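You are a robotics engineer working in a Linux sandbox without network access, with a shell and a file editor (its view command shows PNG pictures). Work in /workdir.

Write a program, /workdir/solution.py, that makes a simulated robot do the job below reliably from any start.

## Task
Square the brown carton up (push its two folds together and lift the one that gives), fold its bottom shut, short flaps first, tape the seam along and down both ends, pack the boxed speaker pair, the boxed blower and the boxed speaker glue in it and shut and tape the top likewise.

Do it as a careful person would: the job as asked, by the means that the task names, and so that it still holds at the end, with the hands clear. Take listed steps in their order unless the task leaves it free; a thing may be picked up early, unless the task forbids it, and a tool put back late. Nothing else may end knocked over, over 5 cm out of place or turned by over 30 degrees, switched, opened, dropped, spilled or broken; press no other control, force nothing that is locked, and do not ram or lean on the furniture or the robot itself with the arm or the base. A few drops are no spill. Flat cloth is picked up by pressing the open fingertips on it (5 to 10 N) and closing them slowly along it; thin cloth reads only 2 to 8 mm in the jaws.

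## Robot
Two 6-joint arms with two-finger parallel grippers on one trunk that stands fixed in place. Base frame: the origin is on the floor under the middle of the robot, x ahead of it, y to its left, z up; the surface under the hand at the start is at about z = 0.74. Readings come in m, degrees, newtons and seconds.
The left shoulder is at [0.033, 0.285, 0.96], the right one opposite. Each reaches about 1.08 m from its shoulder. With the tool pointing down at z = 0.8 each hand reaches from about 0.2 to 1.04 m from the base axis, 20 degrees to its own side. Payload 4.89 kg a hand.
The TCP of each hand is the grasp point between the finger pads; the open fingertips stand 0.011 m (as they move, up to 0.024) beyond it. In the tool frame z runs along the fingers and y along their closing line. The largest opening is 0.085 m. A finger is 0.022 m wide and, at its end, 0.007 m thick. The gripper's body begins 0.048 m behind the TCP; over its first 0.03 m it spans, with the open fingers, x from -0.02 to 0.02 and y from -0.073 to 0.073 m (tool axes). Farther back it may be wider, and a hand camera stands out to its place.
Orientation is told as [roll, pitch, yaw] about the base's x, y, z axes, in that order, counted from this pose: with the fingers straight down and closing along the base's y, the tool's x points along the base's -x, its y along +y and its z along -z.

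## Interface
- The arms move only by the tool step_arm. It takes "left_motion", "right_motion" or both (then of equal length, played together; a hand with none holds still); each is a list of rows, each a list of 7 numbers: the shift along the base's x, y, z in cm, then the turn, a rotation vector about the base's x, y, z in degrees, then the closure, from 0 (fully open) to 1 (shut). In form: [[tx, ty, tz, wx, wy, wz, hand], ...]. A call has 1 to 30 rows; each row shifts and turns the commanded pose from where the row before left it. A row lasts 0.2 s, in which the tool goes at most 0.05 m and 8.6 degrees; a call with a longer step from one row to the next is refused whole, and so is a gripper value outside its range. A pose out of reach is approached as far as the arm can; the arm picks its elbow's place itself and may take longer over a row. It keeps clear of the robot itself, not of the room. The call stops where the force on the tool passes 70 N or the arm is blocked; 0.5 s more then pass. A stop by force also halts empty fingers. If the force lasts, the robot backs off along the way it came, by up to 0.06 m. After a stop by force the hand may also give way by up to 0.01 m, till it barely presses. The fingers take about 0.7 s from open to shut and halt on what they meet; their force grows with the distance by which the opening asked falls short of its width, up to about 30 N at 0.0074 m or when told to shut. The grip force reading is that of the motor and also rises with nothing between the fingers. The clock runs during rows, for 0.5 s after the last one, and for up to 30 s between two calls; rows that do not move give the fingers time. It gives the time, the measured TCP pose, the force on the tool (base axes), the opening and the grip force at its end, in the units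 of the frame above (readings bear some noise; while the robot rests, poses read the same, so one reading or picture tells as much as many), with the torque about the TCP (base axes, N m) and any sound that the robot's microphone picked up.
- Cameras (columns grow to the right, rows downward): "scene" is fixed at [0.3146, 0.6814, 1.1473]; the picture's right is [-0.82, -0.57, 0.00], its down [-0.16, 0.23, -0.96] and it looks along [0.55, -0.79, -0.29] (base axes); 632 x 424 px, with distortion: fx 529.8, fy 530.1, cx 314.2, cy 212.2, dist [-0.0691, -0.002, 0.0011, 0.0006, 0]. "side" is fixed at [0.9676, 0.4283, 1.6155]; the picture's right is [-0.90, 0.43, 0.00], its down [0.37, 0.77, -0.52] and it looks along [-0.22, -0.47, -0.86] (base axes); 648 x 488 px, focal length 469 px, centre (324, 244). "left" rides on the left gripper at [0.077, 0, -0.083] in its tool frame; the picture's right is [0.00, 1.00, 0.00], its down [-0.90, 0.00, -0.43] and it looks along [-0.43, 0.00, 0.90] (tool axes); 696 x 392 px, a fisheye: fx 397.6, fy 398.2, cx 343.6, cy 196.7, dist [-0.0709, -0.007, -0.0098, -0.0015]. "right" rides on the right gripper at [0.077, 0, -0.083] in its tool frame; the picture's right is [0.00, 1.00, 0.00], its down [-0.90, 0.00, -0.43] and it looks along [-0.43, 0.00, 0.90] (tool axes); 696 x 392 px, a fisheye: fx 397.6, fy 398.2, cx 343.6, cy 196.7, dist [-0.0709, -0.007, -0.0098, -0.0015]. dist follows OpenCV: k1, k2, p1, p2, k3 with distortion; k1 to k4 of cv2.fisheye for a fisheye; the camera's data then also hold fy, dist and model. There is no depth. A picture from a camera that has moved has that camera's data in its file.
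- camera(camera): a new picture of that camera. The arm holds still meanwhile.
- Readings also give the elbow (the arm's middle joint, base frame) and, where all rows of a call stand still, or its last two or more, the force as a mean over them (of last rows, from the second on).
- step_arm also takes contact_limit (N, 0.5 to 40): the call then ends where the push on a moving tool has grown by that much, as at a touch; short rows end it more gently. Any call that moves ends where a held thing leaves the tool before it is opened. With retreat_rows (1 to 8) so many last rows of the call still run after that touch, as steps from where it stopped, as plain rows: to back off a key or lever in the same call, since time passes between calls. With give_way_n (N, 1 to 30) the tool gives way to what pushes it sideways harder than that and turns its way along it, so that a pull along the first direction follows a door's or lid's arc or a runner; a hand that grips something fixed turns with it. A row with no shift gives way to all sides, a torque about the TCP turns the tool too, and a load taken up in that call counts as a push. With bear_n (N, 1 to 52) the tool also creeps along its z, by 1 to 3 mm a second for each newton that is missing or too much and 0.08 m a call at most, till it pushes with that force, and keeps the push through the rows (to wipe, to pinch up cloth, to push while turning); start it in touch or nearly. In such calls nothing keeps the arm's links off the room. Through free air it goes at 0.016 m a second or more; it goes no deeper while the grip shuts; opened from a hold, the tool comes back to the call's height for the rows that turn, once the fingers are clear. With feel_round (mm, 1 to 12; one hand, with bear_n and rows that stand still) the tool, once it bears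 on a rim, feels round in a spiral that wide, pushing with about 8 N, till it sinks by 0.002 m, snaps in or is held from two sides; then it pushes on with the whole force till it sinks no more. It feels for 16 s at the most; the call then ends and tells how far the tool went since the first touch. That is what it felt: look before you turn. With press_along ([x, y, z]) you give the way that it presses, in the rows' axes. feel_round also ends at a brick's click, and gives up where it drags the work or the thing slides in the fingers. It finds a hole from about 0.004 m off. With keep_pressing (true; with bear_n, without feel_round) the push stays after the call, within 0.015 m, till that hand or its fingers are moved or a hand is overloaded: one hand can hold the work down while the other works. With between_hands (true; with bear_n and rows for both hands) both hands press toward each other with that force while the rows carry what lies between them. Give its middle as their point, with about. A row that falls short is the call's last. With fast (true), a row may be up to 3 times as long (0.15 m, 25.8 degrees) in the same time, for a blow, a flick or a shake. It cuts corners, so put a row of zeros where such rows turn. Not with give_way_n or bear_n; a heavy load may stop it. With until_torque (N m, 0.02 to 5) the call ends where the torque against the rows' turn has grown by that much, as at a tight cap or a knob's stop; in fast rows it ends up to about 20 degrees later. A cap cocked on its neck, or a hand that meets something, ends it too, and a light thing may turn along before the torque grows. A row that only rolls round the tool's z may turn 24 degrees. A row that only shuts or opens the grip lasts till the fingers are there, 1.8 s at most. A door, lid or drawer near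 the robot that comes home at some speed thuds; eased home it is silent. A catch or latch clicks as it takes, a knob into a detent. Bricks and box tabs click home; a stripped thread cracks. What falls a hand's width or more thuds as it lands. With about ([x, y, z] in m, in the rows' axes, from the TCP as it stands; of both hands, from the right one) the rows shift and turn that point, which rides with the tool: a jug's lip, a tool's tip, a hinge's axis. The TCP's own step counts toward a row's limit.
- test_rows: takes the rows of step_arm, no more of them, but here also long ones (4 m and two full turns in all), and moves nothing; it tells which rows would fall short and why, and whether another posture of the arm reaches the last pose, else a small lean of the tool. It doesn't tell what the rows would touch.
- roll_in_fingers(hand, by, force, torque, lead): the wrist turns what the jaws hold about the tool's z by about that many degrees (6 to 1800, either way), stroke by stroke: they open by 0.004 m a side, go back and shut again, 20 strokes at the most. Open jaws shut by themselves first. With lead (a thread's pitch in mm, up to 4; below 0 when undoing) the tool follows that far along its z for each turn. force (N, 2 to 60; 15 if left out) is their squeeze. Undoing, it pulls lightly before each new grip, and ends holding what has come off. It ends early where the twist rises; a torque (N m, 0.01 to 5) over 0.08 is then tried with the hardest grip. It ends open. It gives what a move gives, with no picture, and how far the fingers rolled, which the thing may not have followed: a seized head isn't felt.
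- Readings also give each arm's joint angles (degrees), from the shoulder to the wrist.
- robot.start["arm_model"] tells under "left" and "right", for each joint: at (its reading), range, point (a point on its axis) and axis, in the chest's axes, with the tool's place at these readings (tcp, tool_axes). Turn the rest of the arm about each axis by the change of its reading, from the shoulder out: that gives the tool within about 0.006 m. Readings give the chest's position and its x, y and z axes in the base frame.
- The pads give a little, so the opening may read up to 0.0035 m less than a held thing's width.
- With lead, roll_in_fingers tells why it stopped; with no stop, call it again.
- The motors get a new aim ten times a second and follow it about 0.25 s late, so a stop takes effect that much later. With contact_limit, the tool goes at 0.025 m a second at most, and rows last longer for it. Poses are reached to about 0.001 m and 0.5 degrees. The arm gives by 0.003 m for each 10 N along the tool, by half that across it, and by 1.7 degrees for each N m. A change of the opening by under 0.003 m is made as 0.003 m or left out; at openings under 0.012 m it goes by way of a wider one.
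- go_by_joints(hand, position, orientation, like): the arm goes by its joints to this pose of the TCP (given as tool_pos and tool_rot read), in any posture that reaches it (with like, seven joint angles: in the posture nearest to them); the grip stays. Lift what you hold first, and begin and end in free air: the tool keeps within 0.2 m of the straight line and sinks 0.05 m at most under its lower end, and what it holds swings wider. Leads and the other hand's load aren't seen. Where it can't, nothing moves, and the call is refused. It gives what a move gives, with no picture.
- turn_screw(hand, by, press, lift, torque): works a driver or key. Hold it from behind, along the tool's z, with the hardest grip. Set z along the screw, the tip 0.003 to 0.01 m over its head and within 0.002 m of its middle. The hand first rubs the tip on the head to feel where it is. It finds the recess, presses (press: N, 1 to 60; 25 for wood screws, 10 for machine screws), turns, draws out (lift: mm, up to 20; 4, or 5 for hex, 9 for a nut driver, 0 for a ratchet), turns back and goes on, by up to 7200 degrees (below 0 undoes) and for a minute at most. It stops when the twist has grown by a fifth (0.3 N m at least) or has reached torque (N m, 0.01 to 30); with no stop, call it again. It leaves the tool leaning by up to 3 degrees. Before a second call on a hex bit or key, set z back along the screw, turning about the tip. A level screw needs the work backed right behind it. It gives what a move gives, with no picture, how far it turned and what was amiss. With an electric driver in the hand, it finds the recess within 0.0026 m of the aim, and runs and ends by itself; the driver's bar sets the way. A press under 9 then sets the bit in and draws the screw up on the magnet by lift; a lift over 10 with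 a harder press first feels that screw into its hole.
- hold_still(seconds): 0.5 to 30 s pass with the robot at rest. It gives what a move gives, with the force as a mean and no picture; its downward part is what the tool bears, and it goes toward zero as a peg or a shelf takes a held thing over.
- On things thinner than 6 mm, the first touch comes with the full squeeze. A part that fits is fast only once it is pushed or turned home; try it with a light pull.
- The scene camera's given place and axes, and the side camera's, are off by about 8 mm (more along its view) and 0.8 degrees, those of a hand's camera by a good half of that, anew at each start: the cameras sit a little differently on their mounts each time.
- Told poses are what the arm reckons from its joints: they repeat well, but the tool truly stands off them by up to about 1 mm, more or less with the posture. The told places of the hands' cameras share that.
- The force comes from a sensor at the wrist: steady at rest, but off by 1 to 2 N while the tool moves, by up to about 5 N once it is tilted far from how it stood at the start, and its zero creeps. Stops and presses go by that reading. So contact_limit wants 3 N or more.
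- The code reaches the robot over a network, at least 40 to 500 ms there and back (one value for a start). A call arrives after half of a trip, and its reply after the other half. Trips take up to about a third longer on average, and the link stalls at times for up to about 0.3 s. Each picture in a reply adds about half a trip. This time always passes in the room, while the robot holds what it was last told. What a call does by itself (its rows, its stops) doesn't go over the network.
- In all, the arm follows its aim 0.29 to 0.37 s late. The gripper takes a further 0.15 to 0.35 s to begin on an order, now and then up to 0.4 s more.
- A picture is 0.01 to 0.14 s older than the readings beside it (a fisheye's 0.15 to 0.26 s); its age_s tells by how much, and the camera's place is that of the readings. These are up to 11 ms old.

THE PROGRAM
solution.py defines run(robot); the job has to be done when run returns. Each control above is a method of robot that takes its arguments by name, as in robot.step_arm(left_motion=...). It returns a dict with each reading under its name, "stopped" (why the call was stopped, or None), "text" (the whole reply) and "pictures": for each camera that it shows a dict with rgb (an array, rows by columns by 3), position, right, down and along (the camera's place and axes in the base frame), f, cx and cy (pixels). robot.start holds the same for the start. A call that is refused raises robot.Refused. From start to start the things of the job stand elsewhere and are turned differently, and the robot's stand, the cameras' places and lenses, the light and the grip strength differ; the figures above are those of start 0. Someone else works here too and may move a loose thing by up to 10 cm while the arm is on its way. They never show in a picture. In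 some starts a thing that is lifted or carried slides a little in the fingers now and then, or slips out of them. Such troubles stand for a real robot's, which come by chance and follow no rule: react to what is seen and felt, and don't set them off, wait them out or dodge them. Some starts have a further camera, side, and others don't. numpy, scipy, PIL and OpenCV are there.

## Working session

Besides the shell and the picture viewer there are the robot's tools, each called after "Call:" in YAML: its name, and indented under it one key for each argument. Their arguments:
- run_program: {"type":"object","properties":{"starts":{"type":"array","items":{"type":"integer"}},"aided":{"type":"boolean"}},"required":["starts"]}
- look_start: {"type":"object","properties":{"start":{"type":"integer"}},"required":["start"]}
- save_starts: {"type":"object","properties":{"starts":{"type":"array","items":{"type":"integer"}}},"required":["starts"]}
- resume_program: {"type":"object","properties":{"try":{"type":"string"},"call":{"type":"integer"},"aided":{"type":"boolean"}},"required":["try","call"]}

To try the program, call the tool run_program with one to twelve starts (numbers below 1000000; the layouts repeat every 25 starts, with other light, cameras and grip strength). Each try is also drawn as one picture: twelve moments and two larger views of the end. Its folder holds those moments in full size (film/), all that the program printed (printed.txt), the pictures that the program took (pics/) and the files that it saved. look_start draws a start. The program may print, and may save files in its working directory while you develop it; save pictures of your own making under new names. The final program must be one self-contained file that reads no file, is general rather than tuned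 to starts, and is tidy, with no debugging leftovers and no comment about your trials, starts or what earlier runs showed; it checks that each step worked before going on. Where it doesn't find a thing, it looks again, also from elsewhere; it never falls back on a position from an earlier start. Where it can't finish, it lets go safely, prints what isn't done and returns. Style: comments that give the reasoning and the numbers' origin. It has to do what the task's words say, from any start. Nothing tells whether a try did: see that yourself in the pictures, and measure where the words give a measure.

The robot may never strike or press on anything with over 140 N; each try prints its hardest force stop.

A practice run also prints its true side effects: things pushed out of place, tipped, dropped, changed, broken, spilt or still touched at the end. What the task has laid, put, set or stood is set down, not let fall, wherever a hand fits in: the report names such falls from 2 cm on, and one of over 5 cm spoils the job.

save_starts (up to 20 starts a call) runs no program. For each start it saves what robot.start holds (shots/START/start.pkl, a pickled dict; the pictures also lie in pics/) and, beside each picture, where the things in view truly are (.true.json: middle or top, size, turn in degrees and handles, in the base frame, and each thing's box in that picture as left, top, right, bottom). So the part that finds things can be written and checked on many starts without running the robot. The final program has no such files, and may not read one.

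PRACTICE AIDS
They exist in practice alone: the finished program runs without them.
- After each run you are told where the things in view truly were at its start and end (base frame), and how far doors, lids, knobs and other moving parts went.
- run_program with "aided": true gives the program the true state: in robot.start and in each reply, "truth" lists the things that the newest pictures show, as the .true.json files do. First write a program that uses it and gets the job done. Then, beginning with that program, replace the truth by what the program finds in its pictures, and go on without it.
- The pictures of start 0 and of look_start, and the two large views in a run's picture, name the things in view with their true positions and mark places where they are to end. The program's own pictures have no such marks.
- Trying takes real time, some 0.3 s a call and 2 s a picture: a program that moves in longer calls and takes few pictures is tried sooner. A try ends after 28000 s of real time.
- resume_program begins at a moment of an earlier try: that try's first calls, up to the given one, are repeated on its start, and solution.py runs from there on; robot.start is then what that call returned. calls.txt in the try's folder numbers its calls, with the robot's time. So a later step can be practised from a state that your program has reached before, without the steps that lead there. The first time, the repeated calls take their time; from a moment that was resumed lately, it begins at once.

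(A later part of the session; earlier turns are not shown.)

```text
truly, parts that move: brown carton back bottom flap turns from 90 (shut) to 0 (open) degrees: 0 at the start, -1 to 90.5 on the way, 90 at the end; brown carton back wall turns from 90 (shut) to 0 (open) degrees: 178 at the start, 45 to 178 on the way, 92.5 at the end; brown carton back top flap turns from 90 (shut) to 0 (open) degrees: 0 at the start, 0 to 90.4 on the way, 90.3 at the end; brown carton front bottom flap turns from 90 (shut) to 0 (open) degrees: 0 at the start, -1.5 to 90.3 on the way, 90 at the end; brown carton left bottom flap turns from 90 (shut) to 0 (open) degrees: 0 at the start, 0 to 163.7 on the way, 89.7 at the end; brown carton left wall turns from 90 (shut) to 0 (open) degrees: 2 at the start, 2 to 135 on the way, 87.5 at the end; brown carton left top flap turns from 90 (shut) to 0 (open) degrees: 0 at the start, 0 to 96.2 on the way, 90 at the end; brown carton front top flap turns from 90 (shut) to 0 (open) degrees: 0 at the start, -0.1 to 90.3 on the way, 90.1 at the end

start 106: the program ran to its end; ended at 1128 s after 519 calls; force stops 0; side effects: none; picture: runs/083_start106/film.png
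truly, at the start (base frame, m): brown carton middle [0.838, -0.063, 0.742], turned -123.0 degrees; boxed speaker pair middle [0.959, 0.26, 0.755], turned -25.0 degrees; brown carton inside top [0.801, -0.039, 0.818], turned -123.0 degrees; boxed blower middle [0.812, 0.277, 0.755], turned -161.0 degrees; boxed speaker glue middle [0.801, 0.18, 0.758], turned 104.0 degrees; brown carton back bottom flap middle [0.682, -0.14, 0.751], turned to 0.0 degrees (shut 90.0, open 0.0); brown carton right bottom flap middle [0.666, -0.172, 0.744], turned to -0.0 degrees (shut 90.0, open 0.0); brown carton back wall middle [0.756, -0.189, 0.751], turned to 178.0 degrees (shut 90.0, open 0.0); brown carton right wall middle [0.737, -0.219, 0.744], turned to 2.0 degrees (shut 90.0, open 0.0); brown carton left bottom flap middle [0.786, 0.012, 0.748], turned to 0.0 degrees (shut 90.0, open 0.0); brown carton front bottom flap middle [0.764, -0.015, 0.742], turned to 0.0 degrees (shut 90.0, open 0.0); brown carton right top flap middle [0.808, -0.265, 0.744], turned to -0.0 degrees (shut 90.0, open 0.0); brown carton back top flap middle [0.831, -0.238, 0.751], turned to 0.0 degrees (shut 90.0, open 0.0)
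truly, at the end (base frame, m): brown carton middle [0.675, -0.14, 0.792], turned 156.0 degrees; boxed speaker pair middle [0.722, -0.076, 0.762], turned -24.0 degrees; brown carton inside top [0.706, -0.07, 0.748], turned 156.0 degrees; boxed blower middle [0.708, -0.07, 0.792], turned 156.0 degrees; boxed speaker glue middle [0.773, -0.098, 0.795], turned 67.0 degrees; brown carton right top flap middle [0.636, -0.037, 0.838], turned to 91.0 degrees (shut 90.0, open 0.0); brown carton right wall middle [0.601, -0.023, 0.792], turned to 87.5 degrees (shut 90.0, open 0.0); brown carton back top flap middle [0.716, -0.032, 0.843], turned to 90.3 degrees (shut 90.0, open 0.0); brown carton front top flap middle [0.691, -0.105, 0.843], turned to 90.1 degrees (shut 90.0, open 0.0); brown carton back wall middle [0.731, 0.003, 0.792], turned to 92.5 degrees (shut 90.0, open 0.0); brown carton right bottom flap middle [0.636, -0.037, 0.745], turned to 89.7 degrees (shut 90.0, open 0.0); brown carton left top flap middle [0.77, -0.099, 0.839], turned to 90.0 degrees (shut 90.0, open 0.0); brown carton back bottom flap middle [0.716, -0.032, 0.742], turned to 90.0 degrees (shut 90.0, open 0.0); brown carton front bottom flap middle [0.691, -0.105, 0.742], turned to 90.0 degrees (shut 90.0, open 0.0); brown carton left wall middle [0.806, -0.113, 0.792], turned to 87.5 degrees (shut 90.0, open 0.0); brown carton left bottom flap middle [0.77, -0.099, 0.745], turned to 89.7 degrees (shut 90.0, open 0.0)
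truly, parts that move: brown carton back bottom flap turns from 90 (shut) to 0 (open) degrees: 0 at the start, -0.6 to 90.4 on the way, 90 at the end; brown carton right bottom flap turns from 90 (shut) to 0 (open) degrees: -0 at the start, -0.4 to 100.9 on the way, 89.7 at the end; brown carton back wall turns from 90 (shut) to 0 (open) degrees: 178 at the start, 45 to 178 on the way, 92.5 at the end; brown carton right wall turns from 90 (shut) to 0 (open) degrees: 2 at the start, 2 to 135 on the way, 87.5 at the end; brown carton left bottom flap turns from 90 (shut) to 0 (open) degrees: 0 at the start, 0 to 164.4 on the way, 89.7 at the end; brown carton front bottom flap turns from 90 (shut) to 0 (open) degrees: 0 at the start, -1.1 to 90.3 on the way, 90 at the end; brown carton right top flap turns from 90 (shut) to 0 (open) degrees: -0 at the start, -0 to 163.6 on the way, 91 at the end; brown carton back top flap turns from 90 (shut) to 0 (open) degrees: 0 at the start, 0 to 90.4 on the way, 90.3 at the end
Trouble: the tape has parted too soon

start 107: the program ran to its end; ended at 1296 s after 588 calls; force stops 0; side effects: none; picture: runs/083_start107/film.png
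truly, at the start (base frame, m): brown carton middle [0.866, -0.131, 0.742], turned -110.0 degrees; boxed speaker pair middle [0.934, 0.086, 0.755], turned -71.0 degrees; brown carton inside top [0.824, -0.115, 0.818], turned -110.0 degrees; boxed blower middle [0.823, 0.25, 0.755], turned -127.0 degrees; boxed speaker glue middle [1.086, 0.201, 0.758], turned 176.0 degrees; brown carton right bottom flap middle [0.722, -0.275, 0.744], turned to -0.0 degrees (shut 90.0, open 0.0); brown carton back bottom flap middle [0.731, -0.241, 0.751], turned to 0.0 degrees (shut 90.0, open 0.0); brown carton back wall middle [0.814, -0.272, 0.751], turned to 178.0 degrees (shut 90.0, open 0.0); brown carton back top flap middle [0.898, -0.302, 0.751], turned to 0.0 degrees (shut 90.0, open 0.0); brown carton front bottom flap middle [0.783, -0.1, 0.742], turned to 0.0 degrees (shut 90.0, open 0.0); brown carton left bottom flap middle [0.799, -0.069, 0.748], turned to 0.0 degrees (shut 90.0, open 0.0); brown carton left wall middle [0.878, -0.098, 0.748], turned to 2.0 degrees (shut 90.0, open 0.0); brown carton front top flap middle [0.949, -0.162, 0.742], turned to 0.0 degrees (shut 90.0, open 0.0)
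truly, at the end (base frame, m): brown carton middle [0.705, -0.138, 0.792], turned 156.0 degrees; boxed speaker pair middle [0.749, -0.074, 0.762], turned -24.0 degrees; brown carton inside top [0.735, -0.068, 0.748], turned 156.0 degrees; boxed blower middle [0.738, -0.069, 0.792], turned 156.0 degrees; boxed speaker glue middle [0.801, -0.097, 0.795], turned 156.0 degrees; brown carton right top flap middle [0.666, -0.035, 0.839], turned to 90.7 degrees (shut 90.0, open 0.0); brown carton right wall middle [0.63, -0.022, 0.792], turned to 87.5 degrees (shut 90.0, open 0.0); brown carton back top flap middle [0.745, -0.03, 0.843], turned to 90.3 degrees (shut 90.0, open 0.0); brown carton front top flap middle [0.72, -0.103, 0.843], turned to 90.1 degrees (shut 90.0, open 0.0); brown carton back wall middle [0.76, 0.005, 0.792], turned to 92.5 degrees (shut 90.0, open 0.0); brown carton left top flap middle [0.799, -0.097, 0.839], turned to 90.0 degrees (shut 90.0, open 0.0); brown carton back bottom flap middle [0.745, -0.03, 0.742], turned to 90.0 degrees (shut 90.0, open 0.0); brown carton front bottom flap middle [0.72, -0.103, 0.742], turned to 90.0 degrees (shut 90.0, open 0.0); brown carton left wall middle [0.835, -0.111, 0.792], turned to 87.5 degrees (shut 90.0, open 0.0); brown carton left bottom flap middle [0.799, -0.097, 0.745], turned to 89.7 degrees (shut 90.0, open 0.0)
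truly, parts that move: brown carton right bottom flap turns from 90 (shut) to 0 (open) degrees: -0 at the start, -0 to 100.5 on the way, 89.7 at the end; brown carton back bottom flap turns from 90 (shut) to 0 (open) degrees: 0 at the start, -0.6 to 90.4 on the way, 90 at the end; brown carton back wall turns from 90 (shut) to 0 (open) degrees: 178 at the start, 45 to 178 on the way, 92.5 at the end; brown carton back top flap turns from 90 (shut) to 0 (open) degrees: 0 at the start, 0 to 90.3 on the way, 90.3 at the end; brown carton front bottom flap turns from 90 (shut) to 0 (open) degrees: 0 at the start, -1.5 to 90.3 on the way, 90 at the end; brown carton left bottom flap turns from 90 (shut) to 0 (open) degrees: 0 at the start, 0 to 163.2 on the way, 89.7 at the end; brown carton left wall turns from 90 (shut) to 0 (open) degrees: 2 at the start, 2 to 135 on the way, 87.5 at the end; brown carton front top flap turns from 90 (shut) to 0 (open) degrees: 0 at the start, 0 to 90.3 on the way, 90.1 at the end
Trouble: what the right hand held has slipped out
Trouble: what the right hand held has slipped out

start 108: the program ran to its end; ended at 1132 s after 552 calls; force stops 0; side effects: none; picture: runs/083_start108/film.png
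truly, at the start (base frame, m): brown carton middle [0.771, -0.078, 0.742], turned -86.0 degrees; boxed speaker pair middle [1.045, 0.13, 0.755], turned 149.0 degrees; brown carton inside top [0.726, -0.081, 0.818], turned -86.0 degrees; boxed blower middle [0.877, 0.277, 0.755], turned 63.0 degrees; boxed speaker glue middle [0.913, 0.061, 0.758], turned -64.0 degrees; brown carton back bottom flap middle [0.692, -0.234, 0.751], turned to 0.0 degrees (shut 90.0, open 0.0); brown carton right bottom flap middle [0.698, -0.268, 0.744], turned to -0.0 degrees (shut 90.0, open 0.0); brown carton back wall middle [0.78, -0.228, 0.751], turned to 178.0 degrees (shut 90.0, open 0.0); brown carton back top flap middle [0.869, -0.222, 0.751], turned to 0.0 degrees (shut 90.0, open 0.0); brown carton front bottom flap middle [0.682, -0.084, 0.742], turned to 0.0 degrees (shut 90.0, open 0.0); brown carton left bottom flap middle [0.684, -0.049, 0.748], turned to 0.0 degrees (shut 90.0, open 0.0); brown carton left wall middle [0.768, -0.043, 0.748], turned to 2.0 degrees (shut 90.0, open 0.0); brown carton front top flap middle [0.859, -0.072, 0.742], turned to 0.0 degrees (shut 90.0, open 0.0); red tape gun middle [0.836, -0.546, 0.769], turned 11.0 degrees; brown carton left top flap middle [0.853, -0.038, 0.748], turned to 0.0 degrees (shut 90.0, open 0.0)
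truly, at the end (base frame, m): brown carton middle [0.703, -0.137, 0.792], turned 156.0 degrees; boxed speaker pair middle [0.747, -0.073, 0.762], turned 156.0 degrees; brown carton inside top [0.734, -0.067, 0.748], turned 156.0 degrees; boxed blower middle [0.734, -0.067, 0.792], turned -23.0 degrees; boxed speaker glue middle [0.798, -0.095, 0.795], turned -24.0 degrees; brown carton right top flap middle [0.664, -0.035, 0.838], turned to 91.2 degrees (shut 90.0, open 0.0); brown carton right wall middle [0.628, -0.021, 0.792], turned to 87.5 degrees (shut 90.0, open 0.0); brown carton back top flap middle [0.743, -0.029, 0.843], turned to 90.3 degrees (shut 90.0, open 0.0); brown carton front top flap middle [0.718, -0.102, 0.843], turned to 90.1 degrees (shut 90.0, open 0.0); brown carton back wall middle [0.759, 0.006, 0.792], turned to 92.5 degrees (shut 90.0, open 0.0); brown carton left top flap middle [0.798, -0.096, 0.839], turned to 90.0 degrees (shut 90.0, open 0.0); brown carton back bottom flap middle [0.743, -0.029, 0.742], turned to 90.0 degrees (shut 90.0, open 0.0); brown carton front bottom flap middle [0.718, -0.102, 0.742], turned to 90.0 degrees (shut 90.0, open 0.0); brown carton left wall middle [0.833, -0.11, 0.792], turned to 87.5 degrees (shut 90.0, open 0.0); brown carton left bottom flap middle [0.798, -0.096, 0.745], turned to 89.7 degrees (shut 90.0, open 0.0); red tape gun middle [0.846, -0.541, 0.769], turned 10.0 degrees
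truly, parts that move: brown carton back bottom flap turns from 90 (shut) to 0 (open) degrees: 0 at the start, -1.4 to 90.4 on the way, 90 at the end; brown carton right bottom flap turns from 90 (shut) to 0 (open) degrees: -0 at the start, -0 to 100.5 on the way, 89.7 at the end; brown carton back wall turns from 90 (shut) to 0 (open) degrees: 178 at the start, 45 to 178 on the way, 92.5 at the end; brown carton back top flap turns from 90 (shut) to 0 (open) degrees: 0 at the start, 0 to 90.4 on the way, 90.3 at the end; brown carton front bottom flap turns from 90 (shut) to 0 (open) degrees: 0 at the start, -1.5 to 90.3 on the way, 90 at the end; brown carton left bottom flap turns from 90 (shut) to 0 (open) degrees: 0 at the start, 0 to 163.8 on the way, 89.7 at the end; brown carton left wall turns from 90 (shut) to 0 (open) degrees: 2 at the start, 2 to 135 on the way, 87.5 at the end; brown carton front top flap turns from 90 (shut) to 0 (open) degrees: 0 at the start, 0 to 90.3 on the way, 90.1 at the end
Trouble: the thing to slide is not under the finger

start 109: the program ran to its end; ended at 1228 s after 563 calls; force stops 0; side effects: none; picture: runs/083_start109/film.png
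truly, at the start (base frame, m): brown carton middle [0.842, -0.074, 0.742], turned -116.0 degrees; boxed speaker pair middle [0.95, 0.233, 0.755], turned -80.0 degrees; brown carton inside top [0.802, -0.055, 0.818], turned -116.0 degrees; boxed blower middle [0.799, 0.193, 0.755], turned -79.0 degrees; boxed speaker glue middle [0.652, 0.038, 0.758], turned -104.0 degrees; brown carton back wall middle [0.776, -0.209, 0.751], turned to 178.0 degrees (shut 90.0, open 0.0); brown carton back bottom flap middle [0.696, -0.169, 0.751], turned to 0.0 degrees (shut 90.0, open 0.0); brown carton right bottom flap middle [0.684, -0.202, 0.744], turned to -0.0 degrees (shut 90.0, open 0.0); brown carton back top flap middle [0.855, -0.248, 0.751], turned to 0.0 degrees (shut 90.0, open 0.0); brown carton front bottom flap middle [0.763, -0.035, 0.742], turned to 0.0 degrees (shut 90.0, open 0.0); brown carton left wall middle [0.858, -0.043, 0.748], turned to 2.0 degrees (shut 90.0, open 0.0); brown carton left bottom flap middle [0.782, -0.005, 0.748], turned to 0.0 degrees (shut 90.0, open 0.0); brown carton front top flap middle [0.922, -0.114, 0.742], turned to 0.0 degrees (shut 90.0, open 0.0); brown carton left top flap middle [0.934, -0.081, 0.748], turned to 0.0 degrees (shut 90.0, open 0.0); carton leaflet middle [1.086, -0.222, 0.873], turned -96.0 degrees; red tape gun middle [0.918, -0.553, 0.769], turned -2.0 degrees
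truly, at the end (base frame, m): brown carton middle [0.669, -0.137, 0.792], turned 156.0 degrees; boxed speaker pair middle [0.714, -0.073, 0.762], turned -24.0 degrees; brown carton inside top [0.7, -0.067, 0.748], turned 156.0 degrees; boxed blower middle [0.701, -0.066, 0.792], turned -24.0 degrees; boxed speaker glue middle [0.767, -0.095, 0.795], turned -114.0 degrees; brown carton right top flap middle [0.631, -0.035, 0.838], turned to 91.1 degrees (shut 90.0, open 0.0); brown carton right wall middle [0.595, -0.021, 0.792], turned to 87.5 degrees (shut 90.0, open 0.0); brown carton back top flap middle [0.71, -0.029, 0.843], turned to 90.3 degrees (shut 90.0, open 0.0); brown carton front top flap middle [0.685, -0.102, 0.843], turned to 90.1 degrees (shut 90.0, open 0.0); brown carton back wall middle [0.726, 0.006, 0.792], turned to 92.5 degrees (shut 90.0, open 0.0); brown carton left top flap middle [0.764, -0.097, 0.839], turned to 90.0 degrees (shut 90.0, open 0.0); brown carton back bottom flap middle [0.71, -0.029, 0.742], turned to 90.0 degrees (shut 90.0, open 0.0); brown carton front bottom flap middle [0.685, -0.102, 0.742], turned to 90.0 degrees (shut 90.0, open 0.0); brown carton left wall middle [0.8, -0.111, 0.792], turned to 87.5 degrees (shut 90.0, open 0.0); brown carton left bottom flap middle [0.764, -0.097, 0.745], turned to 89.7 degrees (shut 90.0, open 0.0)
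truly, parts that move: brown carton back wall turns from 90 (shut) to 0 (open) degrees: 178 at the start, 45 to 178 on the way, 92.5 at the end; brown carton back bottom flap turns from 90 (shut) to 0 (open) degrees: 0 at the start, -1.1 to 90.3 on the way, 90 at the end; brown carton right bottom flap turns from 90 (shut) to 0 (open) degrees: -0 at the start, -0.1 to 99 on the way, 89.7 at the end; brown carton back top flap turns from 90 (shut) to 0 (open) degrees: 0 at the start, 0 to 90.4 on the way, 90.3 at the end; brown carton front bottom flap turns from 90 (shut) to 0 (open) degrees: 0 at the start, -1.5 to 90.3 on the way, 90 at the end; brown carton left wall turns from 90 (shut) to 0 (open) degrees: 2 at the start, 2 to 135 on the way, 87.5 at the end; brown carton left bottom flap turns from 90 (shut) to 0 (open) degrees: 0 at the start, -0.3 to 163.3 on the way, 89.7 at the end; brown carton front top flap turns from 90 (shut) to 0 (open) degrees: 0 at the start, 0 to 90.3 on the way, 90.1 at the end
Trouble: the speaker glue is not between the fingers
```

```bash
cd /workdir; ls runs | tail -15; ls runs/083_start102 runs/083_start102/film | head -60; cmp solution.py dev/final_v1.py && echo same
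```

```text
081_start60
081_start75
081_start84
081_start90
082_start84
083_start100
083_start101
083_start102
083_start103
083_start104
083_start105
083_start106
083_start107
083_start108
083_start109
runs/083_start102:
calls.txt
film
film.png
pics
printed.txt
solution.py

runs/083_start102/film:
00_0s.png
01_45s.png
02_81s.png
03_122s.png
04_178s.png
05_254s.png
06_399s.png
07_551s.png
08_721s.png
09_843s.png
10_991s.png
11_1102s.png
same
```

```bash
cd /workdir; for s in 102 106 107; do echo == $s; cat runs/083_start$s/printed.txt; ls runs/083_start$s/pics | wc -l; ls runs/083_start$s/pics | tail -12; done
```

```text
== 102
Trouble: the tape has parted too soon
176
517_left.json
517_left.png
595_left.json
595_left.png
596_right.json
596_right.png
599_right.json
599_right.png
602_left.json
602_left.png
603_right.json
603_right.png
== 106
Trouble: the tape has parted too soon
168
494_left.json
494_left.png
567_left.json
567_left.png
568_right.json
568_right.png
572_right.json
572_right.png
575_left.json
575_left.png
576_right.json
576_right.png
== 107
Trouble: what the right hand held has slipped out
Trouble: what the right hand held has slipped out
200
623_right.json
623_right.png
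639_left.json
639_left.png
640_right.json
640_right.png
643_right.json
643_right.png
646_left.json
646_left.png
647_right.json
647_right.png
```

View /workdir/runs/083_start102/film.png

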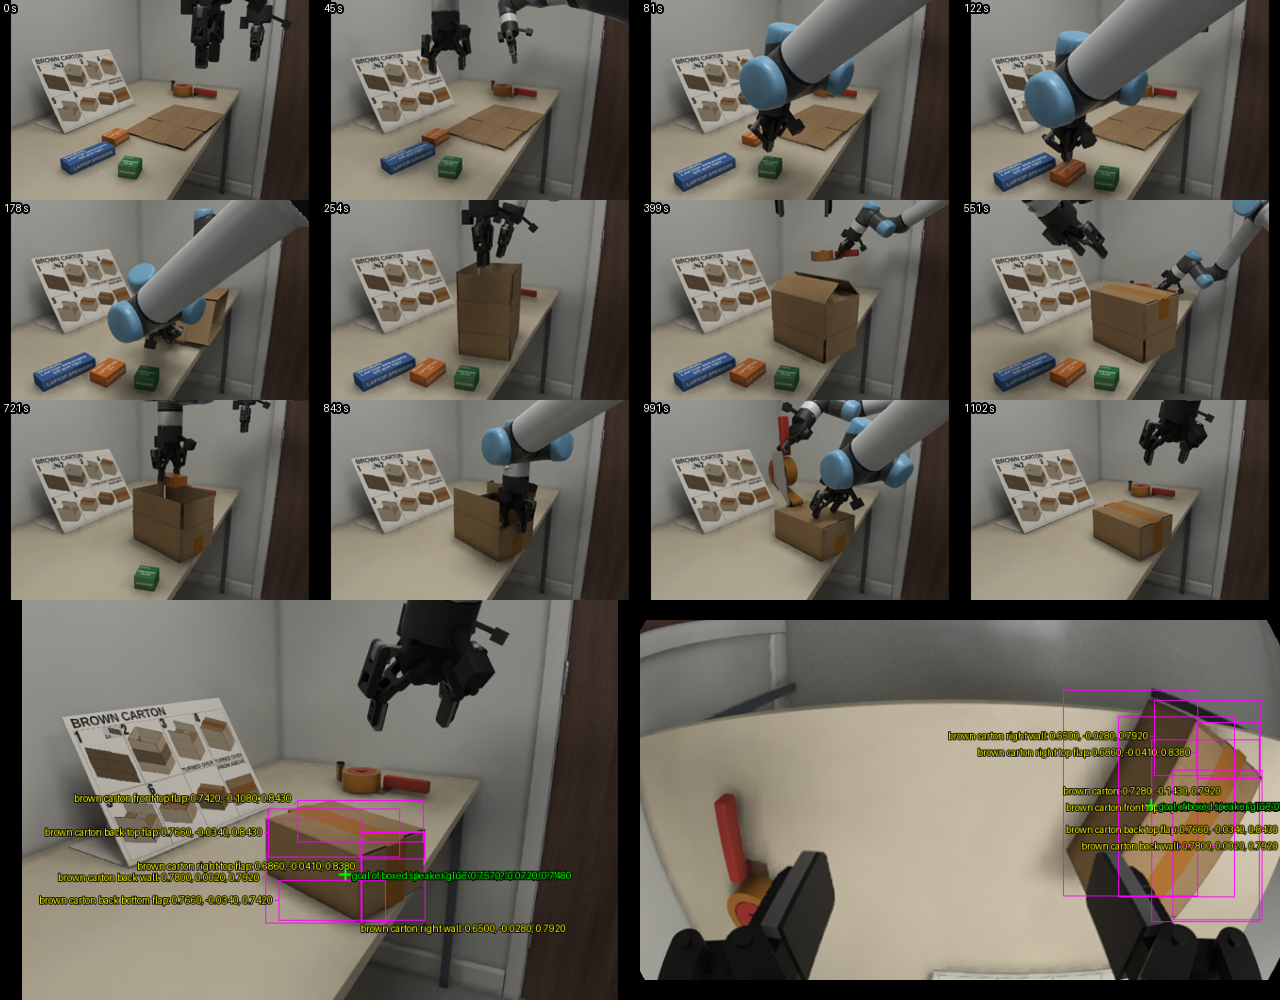

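```bash
cd /workdir; cat src/g_tools.py
```

```text
# ---------------------------------------------------------------------------------------------
# Handling the boxes
# ---------------------------------------------------------------------------------------------

# The shut hand and the wrist as balls: middle in the tool frame, and radius. The last is the camera.
BALLS = np.array([(0, 0, -0.02, 0.03), (0, 0, -0.07, 0.045), (0, 0, -0.15, 0.05), (0, 0, -0.242, 0.06),
                  (*CAMERA_AT, 0.03)])


def room_for(pose, carton):
    """How far a shut hand keeps from the carton, raised flaps and all."""
    middles = pose.p + BALLS[:, :3] @ pose.R.T
    over = middles[:, 2] - TABLE - carton.rim - FLAP
    return (np.maximum(distance_to(middles[:, :2], *footprint(carton)), over) - BALLS[:, 3]).min()


def slide(arms, carton, hand, top, offsets, force=7):
    """Press a fingertip on top of a thing and draw it over the table.

    The tip holds better (friction about 0.5) than the table (0.3), and the hand can lean far
    out, so this also fetches what cannot be gripped from above.
    """
    def finger(turn, lean):
        # Leaning far, the camera goes on the upper side to stay clear of the table.
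        spin = 0 if lean <= 30 else math.copysign(160, turn or SIDE[hand])
        R = rot(Z, bearing(outward(hand, top)) + turn) @ rot(Y, -lean) @ DOWN @ rot(Z, spin)
        return tips(top, R, 0.0, 0.011 * cos(spin))

    def drawback(angles):
        pose = finger(*angles)
        cramped = carton.stance != 'lying' and shortfall(0.02, room_for(pose, carton))
        furthest = max(overreach(hand, Pose(pose.p + way, pose.R)) for way in (0.03 * Z, *np.cumsum(offsets, axis=0)))
        return 10 * furthest + cramped + 1e-5 * (abs(angles[0]) + angles[1])

    pose = finger(*min(itertools.product(range(-135, 136, 15), range(15, 61, 5)), key=drawback))
    arms.alone(hand, raised(pose, 0.15 if carton.stance == 'lying' else 0.22))
    arms.one(hand, raised(pose, 0.025))
    if not arms.one(hand, raised(pose, -0.015), step=0.004, contact_limit=4):
        raise Trouble('the thing to slide is not under the finger')
    height = arms.aim[hand].p[2]
    for offset in offsets:
        pieces = math.ceil(norm(offset) / 0.12)
        for _ in range(pieces):
            if arms.aim[hand].p[2] > height - 0.01:  # else the tip has come off
                # The still rows let the push build up.
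                arms.one(hand, Pose(rows=3), Pose(arms.aim[hand].p + offset / pieces), step=0.012,
                         bear_n=force, press_along=[0, 0, -1])
    arms.shift(hand, 0.02 * Z, step=0.01)
    arms.shift(hand, 0.12 * Z)


# How each box is packed: the place of its middle along the carton, what it lies on (height over
# the table), how far from its middle it is gripped, and how far the hand leans back. The open
# hand only fits on the carton's centre line, so the small boxes go on the long one; all keep to
# the far part, where the near flap does not sweep when it is creased. Offsets and leans keep the
# camera off the near flap and the hand's back off the far one.
HEADROOM = 0.025  # what is left between the stack and the short flaps
Berth = namedtuple('Berth', 'x floor offset lean')
BERTHS = {'speaker pair': Berth(0.019, 0.007, 0.0, 0),
          'blower': Berth(0.004, 0.037, 0.012, 0),
          'speaker glue': Berth(0.074, 0.037, 0.0, 15)}


def box_grip(box):
    """The left hand's grip on a box, with its tips 9 mm over the box's underside."""
    berth = BERTHS[box.name]
    tip = vec(berth.offset, 0, 0.009 + 0.011 * sin(berth.lean))
    return Grip(*tips(tip, rot(Y, -berth.lean) @ DOWN, box.size[1]).p, berth.lean)


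def pick_box(arms, box):
    width = box.size[1]
    grip = box_grip(box).on(box.place)._replace(width=width + 0.018)
    arms.alone('left', raised(grip, 0.15), raised(grip, 0.04))
    if arms.move(left=grip, step=0.005, contact_limit=5):
        raise Trouble(f'a finger came down on something at the {box.name}')
    arms.set_opening('left', 0.0)
    if abs(arms.opening('left') - width + 0.001) > 0.004:
        raise Trouble(f'the {box.name} is not between the fingers')
    arms.holding['left'] = grip._replace(width=None)
    arms.shift('left', 0.05 * Z, step=0.02)


def carry(arms, hand, pose):
    """Rise to the height of a pose before going over to it, and only then come down."""
    here = arms.aim[hand].p
    high = max(here[2], pose.p[2])
    arms.one(hand, Pose(vec(*here[:2], high)), pose._replace(p=vec(*pose.p[:2], high)), pose)


def set_down(arms, hand, pose, below, highest=np.inf):
    """Lower what a hand holds until it rests, at most below under pose, and let go of it."""
    arms.one(hand, raised(pose, -below), step=0.005, contact_limit=5)
    if arms.aim[hand].p[2] - pose.p[2] > highest:
        raise Trouble('what was being set down met something on the way')
    del arms.holding[hand]
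    arms.set_opening(hand, arms.opening(hand) + 0.012)
    arms.shift(hand, -0.04 * arms.aim[hand].R[:, 2], step=0.01)


def put_back(arms, hand, pose):
    """Lay what a hand holds on the table."""
    carry(arms, hand, raised(pose, 0.17))
    arms.one(hand, raised(pose, 0.04), step=0.03)
    set_down(arms, hand, pose, 0.012)
    arms.shift(hand, 0.14 * Z)


# ---------------------------------------------------------------------------------------------
# Handling the tape gun
# ---------------------------------------------------------------------------------------------

# The gun's weight turns it nose down between the pads until the handle's end rests against the
# palm, at a lean of about 35 degrees. Taken like that from the first, it has nowhere to sag to.
GUN_GRIP = Grip(-0.054, HANDLE[1], HANDLE[2] - 0.001, 33)
GUN_PUSH = 16  # a fingertip must press this hard to draw the gun's 4.5 N along


def take_gun(arms, grip):
    over = Pose(grip.p - 0.05 * grip.R[:, 2], grip.R, 0.048)
    arms.move(right=[raised(over, 0.12), over])
    if arms.move(right=Pose(grip.p), step=0.005, contact_limit=6):
        raise Trouble('a finger came down on the gun')
    arms.set_opening('right', 0.0)
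    if not 0.017 < arms.opening('right') < 0.027:
        raise Trouble("the gun's handle is not between the fingers")
    arms.holding['right'] = grip
    arms.shift('right', 0.03 * Z, step=0.005)


def grip_at_end(gun):
    """A grip from straight above, whichever side is up.

    The gun is to turn in it. It does so about the fingertips, which must therefore be near the
    handle's centre line.
    """
    p, R, _, _ = tips(gun.at(HANDLE_END) - 0.006 * Z, rot(Z, bearing(gun.axes[:, 1]) - 90) @ DOWN, HANDLE_SIZE[1])
    return Pose(p, axes_of('right', np.clip(posture('right', Pose(p, R))[0], -MOST_SPIN, MOST_SPIN)))


def right_gun(arms, gun, place):
    """Lift a gun by the end of its handle until it hangs, and lay it down at place, the right way up."""
    def nose_on_table(slope, lean):
        nose = vec(ROLLER[0] + ROLLER_RADIUS, 0, 0)
        tip = place.at(*nose + rot(Y, slope) @ (HANDLE_END - nose))
        return tips(tip, place.Q @ rot(Y, -lean) @ DOWN, 0.0)

    take_gun(arms, grip_at_end(gun))
    hanging = Pose(vec(*gun.top[:2], TABLE + 0.34))
    # Leaning further than the gun, the hand makes sure that it turns the right way.
    arms.move(right=[hanging, Pose(R=place.Q @ DOWN), raised(nose_on_table(75, 60), 0.05)], step=0.025)
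    arms.move(right=[nose_on_table(slope, 35 + slope / 3) for slope in range(75, 4, -5)], step=0.015)
    set_down(arms, 'right', nose_on_table(0, 35), 0.01)
    arms.shift('right', 0.14 * Z)


def tape_seam(arms, carton, grip):
    """Roll tape up the far end, along the seam and down the near end, and cut it there.

    The left hand holds the flaps shut and the carton still: first across the seam at the near
    end, then, once the tape holds the flaps, beside the roller's way. Tape takes about 4 N to
    stick, so the roller bears with 7, or with less if that begins to prise the fingers apart.
    """
    Q, tail, zeros, widest = carton.Q, -0.044, {}, arms.opening('right') + 0.0006

    def across_seam(z):
        return tips(carton.at(-0.055, 0, z), Q @ rot(Y, -25) @ DOWN, 0.08, 0.011)

    def beside_seam(y, z):
        return tips(carton.at(0, y, z), Q @ rot(X, -45) @ rot(Z, 90) @ DOWN, 0.08, -0.011)

    def hold_down(*poses):
        arms.move(left=list(poses[:-1]))
        zero = arms.force('left')
        arms.move(left=poses[-1], step=0.008)
        arms.press('left', -Z, 22, zero)

    def gun_at(x, z, tilt, y=0.0):
        """The roller at a point and across the seam, the nose down and swung outward by tilt."""
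        axes = Q @ rot(Y, -tilt) @ np.column_stack([-Z, X, -Y])
        # Nose down, the gun's sag works itself out of the grip: by the near end that is 3.5 degrees,
        # or 12 mm at the roller, which is all the tape may lie off the seam. So steer against it.
        y += np.interp(x, (-END, END), (0.012, 0.001))
        return Pose(carton.at(x, y, z) + axes @ (grip[:3] - ROLLER), axes @ grip.on(ORIGIN).R)

    def roll(x, z, tilt, way=None, stiffness=None, force=7):
        """Roll to a point, then bear along way. Gives how much further that took the roller."""
        if 'snap' in arms.heard:
            raise Trouble('the tape has parted too soon')
        arms.move(right=gun_at(x, z, tilt), step=0.005, turn=4)
        return 0.0 if way is None else arms.press('right', Q @ way, force, zeros[tilt], stiffness, widest)

    def take_zero(tilt):
        arms.rest()
        zeros[tilt] = arms.force('right')

    # The sensor's zero changes by up to 5 N with the tilt, so it is taken in free air at each.
    for tilt in (70, 62, 45, 20):
        arms.move(right=gun_at(0.05, 0.09, tilt, -0.25))
        take_zero(tilt)
    hold_down(across_seam(0.12), across_seam(0.075), across_seam(0.004))
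    approach = [gun_at(0.15, 0.0, -5, -0.16), gun_at(0.15, -0.03, -5), gun_at(0.145, tail, -5)]
    arms.move(right=approach)
    take_zero(-5)

    arms.heard = ''
    x = END + ROLLER_RADIUS - 0.003
    for z in np.linspace(tail, -0.003, 4):
        x -= roll(x, z, -5, -X, 800)
    if 'rip' not in arms.heard:
        arms.move(right=approach[1::-1], step=0.02)
        raise Trouble('no tape was heard to come off the roll')
    # The grip has given by some millimetres, so the way round the edge counts from the wall as
    # felt, and the roller rises until the edge no longer holds it back.
    roll(x, 0.007, -5)
    for z in np.arange(ROLLER_RADIUS, 0.03, 0.003):
        roll(x - 0.006, z, -5)
        if (arms.force('right') - zeros[-5]) @ Q @ X < 3.5:
            break
    for x in (x - 0.018, 0.05, 0.01):
        z -= roll(x, z, -5, -Z, 3000)
    # If the top is not felt at the height it has, the gun has slid along between the pads.
    grip, z = grip._replace(x=grip.x - z + ROLLER_RADIUS), ROLLER_RADIUS

    arms.move(left=across_seam(0.012)._replace(width=WIDE), step=0.005)
    arms.shift('left', 0.03 * Z)
    hold_down(Pose(arms.aim['left'].p + Q @ vec(0, 0.16, 0.02)), beside_seam(0.12, 0.05),
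              beside_seam(0.055, 0.015), beside_seam(0.055, 0.003))

    # Tilted by 70 degrees the roll clears the rim while the roller goes down the near end, and
    # the wall's push has little leverage to prise the fingers apart.
    for x, tilt in ((-0.02, 20), (-0.05, 45), (-0.075, 62), (-END + 0.008, 70)):
        z -= roll(x, z, tilt, -Z, 3000)
    x = -END - BOARD / 2 - ROLLER_RADIUS
    roll(x + 0.006, z - 0.001, 70)
    roll(x - 0.001, z - 0.006, 70)
    roll(x - 0.004, -0.004, 70)
    take_zero(70)  # now with the tape's pull
    # The grip gives, so the tail is measured by ear: the roll rips for every 2 cm, and three rips
    # take it halfway down the wall. Further down it would run onto the other seam's tail.
    rips = arms.heard.count('rip') + 3
    for z in (-0.008, -0.018, *np.arange(-0.026, -0.048, -0.004)):
        x += roll(x, z, 70, X, 1200, 6.5)
        if z < -0.02 and arms.heard.count('rip') >= rips:
            break

    # Tilting back brings the blade onto the tape.
    for tilt in range(40, 9, -3):
        roll(x - 0.005, z, tilt)
        if 'snap' in arms.heard:
            break
    arms.move(right=gun_at(x - 0.04, z, 45), step=0.01)
    arms.move(left=beside_seam(0.055, 0.015)._replace(width=WIDE), step=0.005)
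    arms.move(left=beside_seam(0.17, 0.12))
    arms.move(right=[gun_at(-0.15, 0.05, 45, -0.04), gun_at(0.05, 0.05, 10, -0.22)])
    if 'snap' not in arms.heard:
        raise Trouble('the tape was not heard to part')
```

```bash
cd /workdir; cat src/i_job.py; grep -n "snap" runs/083_start102/calls.txt | head; sed -n 1,5p runs/083_start102/calls.txt; ls runs/083_start102/pics | grep png | tr '\n' ' '
```

```text
# ---------------------------------------------------------------------------------------------
# The job. Every step looks, acts and looks again, until a look shows that it is done.
# ---------------------------------------------------------------------------------------------

TRIES = 4


def short_flaps_in(carton):
    return min(carton.flaps[FAR], carton.flaps[NEAR]) > 30


def long_flaps_in(carton):
    return min(carton.flaps[LEFT], carton.flaps[RIGHT]) > 30


class Job:
    def __init__(self, robot):
        self.arms = Arms(robot)
        self.eyes = Eyes(self.arms)
        self.table = self.bench = self.carton = self.gun = None
        self.boxes = {}  # those still on the table, by name

    def steps(self):
        return [('look the table over', self.survey),
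                ('make room', self.make_room),
                ('square the carton up', self.square),
                ('stand it on its head', self.upend),
                ("fold the bottom's short flaps", self.fold_short),
                ("fold the bottom's long flaps", self.fold_long),
                ('tape the bottom', self.tape),
                ('turn the carton over', self.turn_over),
                ('pack the boxes', self.pack),
                ("fold the top's short flaps", self.fold_short),
                ("fold the top's long flaps", self.fold_long),
                ('tape the top', self.tape)]

    def attempt(self, action, *arguments):
        """Do something; after trouble, get the hands clear. Tells whether it went through."""
        try:
            action(*arguments)
            return True
        except Trouble as trouble:
            print(f'Trouble: {trouble}')
            self.arms.withdraw()
            return False

    def look(self):
        self.carton = self.eyes.find(self.carton)

    def work(self, action, *arguments, **outcome):
        """Act on the carton, and see whether it has the outcome, is as it was, or is in between."""
        guesses = [self.carton._replace(**outcome), self.carton]
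        went_through = self.attempt(action, self.arms, self.carton, *arguments)
        self.carton = self.eyes.find(*guesses if went_through else reversed(guesses))
        return went_through

    def until(self, done):
        """Count tries for as long as the carton is not as wanted."""
        for count in itertools.count():
            if done(self.carton):
                return
            if count == TRIES:
                raise Lost('the carton does not do as it should')
            yield count

    def survey(self):
        self.table, self.carton, self.gun, boxes = self.eyes.survey()
        self.boxes = {box.name: box for box in boxes}
        # The carton is worked on as near as the table and the gun hand allow. Turned by
        # -22 degrees, both ends of its seam are within that hand's range.
        self.bench = Place(max(0.7, self.table.place(-0.06, 0.097).x), -0.06, -22)

    def make_room(self):
        """Slide the boxes until each lies where it is out of the way and can be picked up."""
        for slides_left in range(2 * TRIES, -1, -1):
            self.boxes = {name: self.eyes.find(box) for name, box in self.boxes.items()}
            move = next_slide({name: box.place for name, box in self.boxes.items()}, self.table, self.carton)
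            if not move or not slides_left:
                return
            box, legs = self.boxes[move[0]], move[1]
            if self.attempt(slide, self.arms, self.carton, 'left', box.place.at(0, 0, box.size[2]), legs):
                self.boxes[box.name] = box._replace(place=box.place.moved(sum(legs)))

    def square(self):
        gun = np.vstack(self.gun.solids())[:, :2]
        goal = Place(self.bench.x, max(-0.05, gun[:, 1].max() + 0.055 + LENGTH + WIDTH), 0)

        def is_handy(carton):
            """Whether the fingers can get at both folds."""
            folds = {'left': 0.01, 'right': -LENGTH - WIDTH - 0.01}
            return distance_to(gun, *footprint(carton)).min() > 0.045 and all(
                span(hand, fold_finger(carton.place, hand, y, 0.05)) < STRETCH - 0.005 for hand, y in folds.items())

        self.look()
        for _ in self.until(lambda carton: carton.corner > 20):
            for _ in self.until(is_handy):
                # Drawn by its middle, it slides without turning.
                middle = vec(0, -(LENGTH + WIDTH) / 2, 0.008)
                top, way = self.carton.place.at(*middle), goal.at(*middle) - self.carton.place.at(*middle)
                self.work(slide, 'right', top, [way], place=self.carton.place.moved(way))
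            self.work(open_up, goal, place=goal, corner=41)
        # What it then lacks of 90 degrees, the folded flaps take out.
        for _ in self.until(lambda carton: carton.corner > 76):
            self.work(overbend, corner=82)

    def upend(self):
        """Stand the carton on its top flaps, so that its bottom can be worked on from above."""
        goal = self.bench._replace(heading=10)
        upended = Carton('upended', goal._replace(heading=goal.heading - 90), 90)
        for _ in self.until(lambda carton: carton.stance == 'upended'):
            self.work(move_carton, goal, upended.waist, 0.17, **upended._asdict())
        self.bring_to_bench(0.025, 8)

    def bring_to_bench(self, distance=0.04, angle=12):
        def bring(arms, carton):
            if max(carton.flaps) < 20:
                swivel(arms, carton, self.bench)
            else:
                move_carton(arms, carton, self.bench, carton.waist, carton.waist + 0.015, 0)

        for _ in self.until(lambda carton: carton.place.is_near(self.bench, distance, angle)):
            self.work(bring, place=self.bench)

    def fold_short(self):
        for _ in self.until(short_flaps_in):
            self.bring_to_bench()
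            self.work(bend_short_flaps, flaps=(0, 50, 0, 50))

    def fold_long(self):
        for _ in self.until(long_flaps_in):
            self.bring_to_bench()
            # The outline does not show how far the near flap lies in; the long flaps will tell.
            if self.work(crease_near_flap, flaps=(*self.carton.flaps[:NEAR], 90)):
                self.work(fold_long_flaps, flaps=(51, 88, 51, 90))

    def tape(self):
        """Tape the seam that is uppermost, again if need be, until no part of it is bare."""
        for _ in range(TRIES):
            self.bring_to_bench()
            # If someone has moved the gun, it belongs where it lies now.
            self.gun = home = self.eyes.find(self.gun)
            grip = GUN_GRIP.on(home.place)
            if span('right', grip) > STRETCH:
                raise Lost('the tape gun lies out of reach')
            if not self.attempt(take_gun, self.arms, grip):
                continue
            if self.attempt(self.run_tape):
                self.carton = self.carton._replace(flaps=(90,) * 4)
            self.return_gun(home)
            bare = self.eyes.bare_parts(self.carton)
            if not bare:
                return
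            print('No tape yet on ' + ' and '.join(bare))
        raise Lost('the tape does not go on')

    def run_tape(self):
        self.arms.shift('right', 0.17 * Z, step=0.02)
        grip = self.eyes.gun_grip(GUN_GRIP)
        if not grip:
            raise Trouble('the gun is not to be seen in the hand')
        self.arms.holding['right'] = grip.on(self.gun.place)
        self.look()
        tape_seam(self.arms, self.carton, grip)

    def return_gun(self, home):
        """Lay the gun where it was, wherever it may have got to."""
        for _ in range(3 * TRIES):
            self.empty_hands()
            self.look()
            self.gun = self.eyes.find(self.gun)
            if self.gun.is_flat and self.gun.place.is_near(home.place, 0.03, 15):
                return
            self.attempt(self.move_gun, home)
        raise Lost('the gun does not get back to its place')

    def move_gun(self, home):
        """The next stage of a fallen gun's way home."""
        arms, gun, carton = self.arms, self.gun, self.carton
        is_handy = gun.is_flat and abs(nearest_angle(gun.place.heading, 0, 360)) < 60
        grip = GUN_GRIP.on(gun.place) if is_handy else grip_at_end(gun)
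        top, axle, hull = gun.top, gun.axes[:, 2], gun.at(Gun.HULL)
        free = self.table.place(-0.48, 0.14).at(0, 0, top[2] - TABLE)

        def room(points):
            return distance_to(points[..., :2], *footprint(carton)).min()

        if abs(axle[2]) < cos(30):
            # It stands on its roll, which would only spin under the finger. Tip it over, onto the
            # proper side unless that lies toward the carton or further off.
            way = -unit(axle * (X + Y))
            if room(top + 0.1 * way) < 0.05 or norm(top + 0.1 * way - free) > max(0.2, norm(top - free)):
                way = -way
            slide(arms, carton, 'right', top, [0.07 * way], GUN_PUSH)
        elif norm(top - free) > 0.04 and (room(hull) < 0.1 or overreach('right', raised(grip, 0.03))):
            # From behind the carton, it first has to come clear of the far end.
            along, across = ((hull - carton.at(0, 0, 0)) @ carton.Q).T[:2]
            legs = [np.clip(END + 0.02 - along[across > -FLANK], 0, 0.1).max(initial=0) * carton.Q @ X]
            legs.append(min(0, -0.36 - top[1] - legs[0][1]) * Y)
            slide(arms, carton, 'right', top, [*legs, free - top - sum(legs)], GUN_PUSH)
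            self.gun = gun._replace(place=gun.place.moved(free - top))
        elif is_handy:
            take_gun(arms, grip)
            arms.holding['right'] = GUN_GRIP.on(home.place)
            self.gun = home
        else:
            right_gun(arms, gun, home.place)
            self.gun = home

    def turn_over(self):
        """In two quarter turns, as the wrists cannot make a half one."""
        tipped = self.carton._replace(stance='tipped', place=self.bench._replace(heading=-10))
        for _ in self.until(lambda carton: carton.stance != 'upended'):
            self.work(move_carton, tipped.place, tipped.waist, 0.18, **tipped._asdict())
        upright = Carton('upright', self.bench, 180 - self.carton.corner)
        for _ in self.until(lambda carton: carton.stance == 'upright'):
            self.work(move_carton, self.bench, upright.waist, 0.15, **upright._asdict())
        self.bring_to_bench(0.025, 8)

    def pack(self):
        """Stow each box and look for it inside. One that is not there is sought on the table again."""
        for name in sorted(self.boxes, key=list(BOXES).index):
            for _ in range(TRIES):
                self.make_room()
                box = self.boxes[name]
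                heading = nearest_angle(box.place.heading, self.bench.heading, box.period)
                self.attempt(self.stow, box._replace(place=box.place._replace(heading=heading)))
                self.empty_hands()
                self.look()
                if self.eyes.is_inside(self.carton, box):
                    del self.boxes[name]
                    break
                self.boxes[name] = box._replace(dropped=True)
            else:
                raise Lost(f'the {name} does not go in')
        self.look()

    def empty_hands(self):
        for hand, pose in list(self.arms.holding.items()) * TRIES:
            if hand in self.arms.holding:
                self.attempt(put_back, self.arms, hand, pose)
        if self.arms.holding:
            raise Lost('a hand cannot lay down what it holds')

    def stow(self, box):
        """Pick a box up, carry it over the raised flaps and set it down in its berth."""
        berth, carton, planned = BERTHS[box.name], self.carton, box_grip(box)
        place = carton.place.moved(berth.x * carton.Q @ X)
        clear = carton.rim + FLAP + 0.018
        pick_box(self.arms, box)
        carry(self.arms, 'left', raised(planned.on(place), clear))
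        # The fingers' opening shows that it is still there, even if they hide too much of it.
        grip = self.eyes.box_grip(box, planned) or planned
        if norm(vec(*grip[:3]) - planned[:3]) > 0.01 or abs(grip.lean - planned.lean) > 10:
            raise Trouble(f'the {box.name} has slipped in the fingers')
        set_down(self.arms, 'left', raised(planned.on(place), berth.floor), berth.floor + 0.004, HEADROOM)
        self.arms.move(left=raised(planned.on(place), clear + 0.01), step=0.025)


def run(robot):
    job = Job(robot)
    steps = job.steps()
    try:
        while steps:
            # Each step starts from what was last seen, so one that was broken off can be taken up again.
            if not any(job.attempt(steps[0][1]) for _ in range(2)):
                raise Lost('the arms are hindered')
            steps.pop(0)
    except Exception as reason:  # whatever it is, the hands must not stay pressing or holding
        print(f'Stopped, as {reason}. Not done: ' + '; '.join(name for name, _ in steps))
        with contextlib.suppress(Trouble, Lost, robot.Refused):
            job.arms.withdraw()
            job.empty_hands()
1 2.2 s step_arm
2 3.5 s hold_still
3 3.9 s camera
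4 4.4 s camera
5 7.9 s step_arm
000_left.png 000_right.png 000_scene.png 000_side.png 003_left.png 004_right.png 008_left.png 009_right.png 013_left.png 014_right.png 018_left.png 022_left.png 023_right.png 026_right.png 030_left.png 033_left.png 037_left.png 050_left.png 054_left.png 058_left.png 071_left.png 074_left.png 078_left.png 092_left.png 096_left.png 099_left.png 103_left.png 104_right.png 131_left.png 132_right.png 146_left.png 147_right.png 166_left.png 167_right.png 177_left.png 178_right.png 186_left.png 187_right.png 197_left.png 198_right.png 225_left.png 226_right.png 229_right.png 238_left.png 242_left.png 323_left.png 324_right.png 327_right.png 330_left.png 331_right.png 348_left.png 349_right.png 366_left.png 367_right.png 370_left.png 374_left.png 377_left.png 385_right.png 394_left.png 395_right.png 398_left.png 401_left.png 404_left.png 413_right.png 421_left.png 422_right.png 425_left.png 428_left.png 437_right.png 445_left.png 446_right.png 449_left.png 453_left.png 454_right.png 461_left.png 462_right.png 471_left.png 472_right.png 500_left.png 501_right.png 504_right.png 512_left.png 517_left.png 595_left.png 596_right.png 599_right.png 602_left.png 603_right.png 
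```

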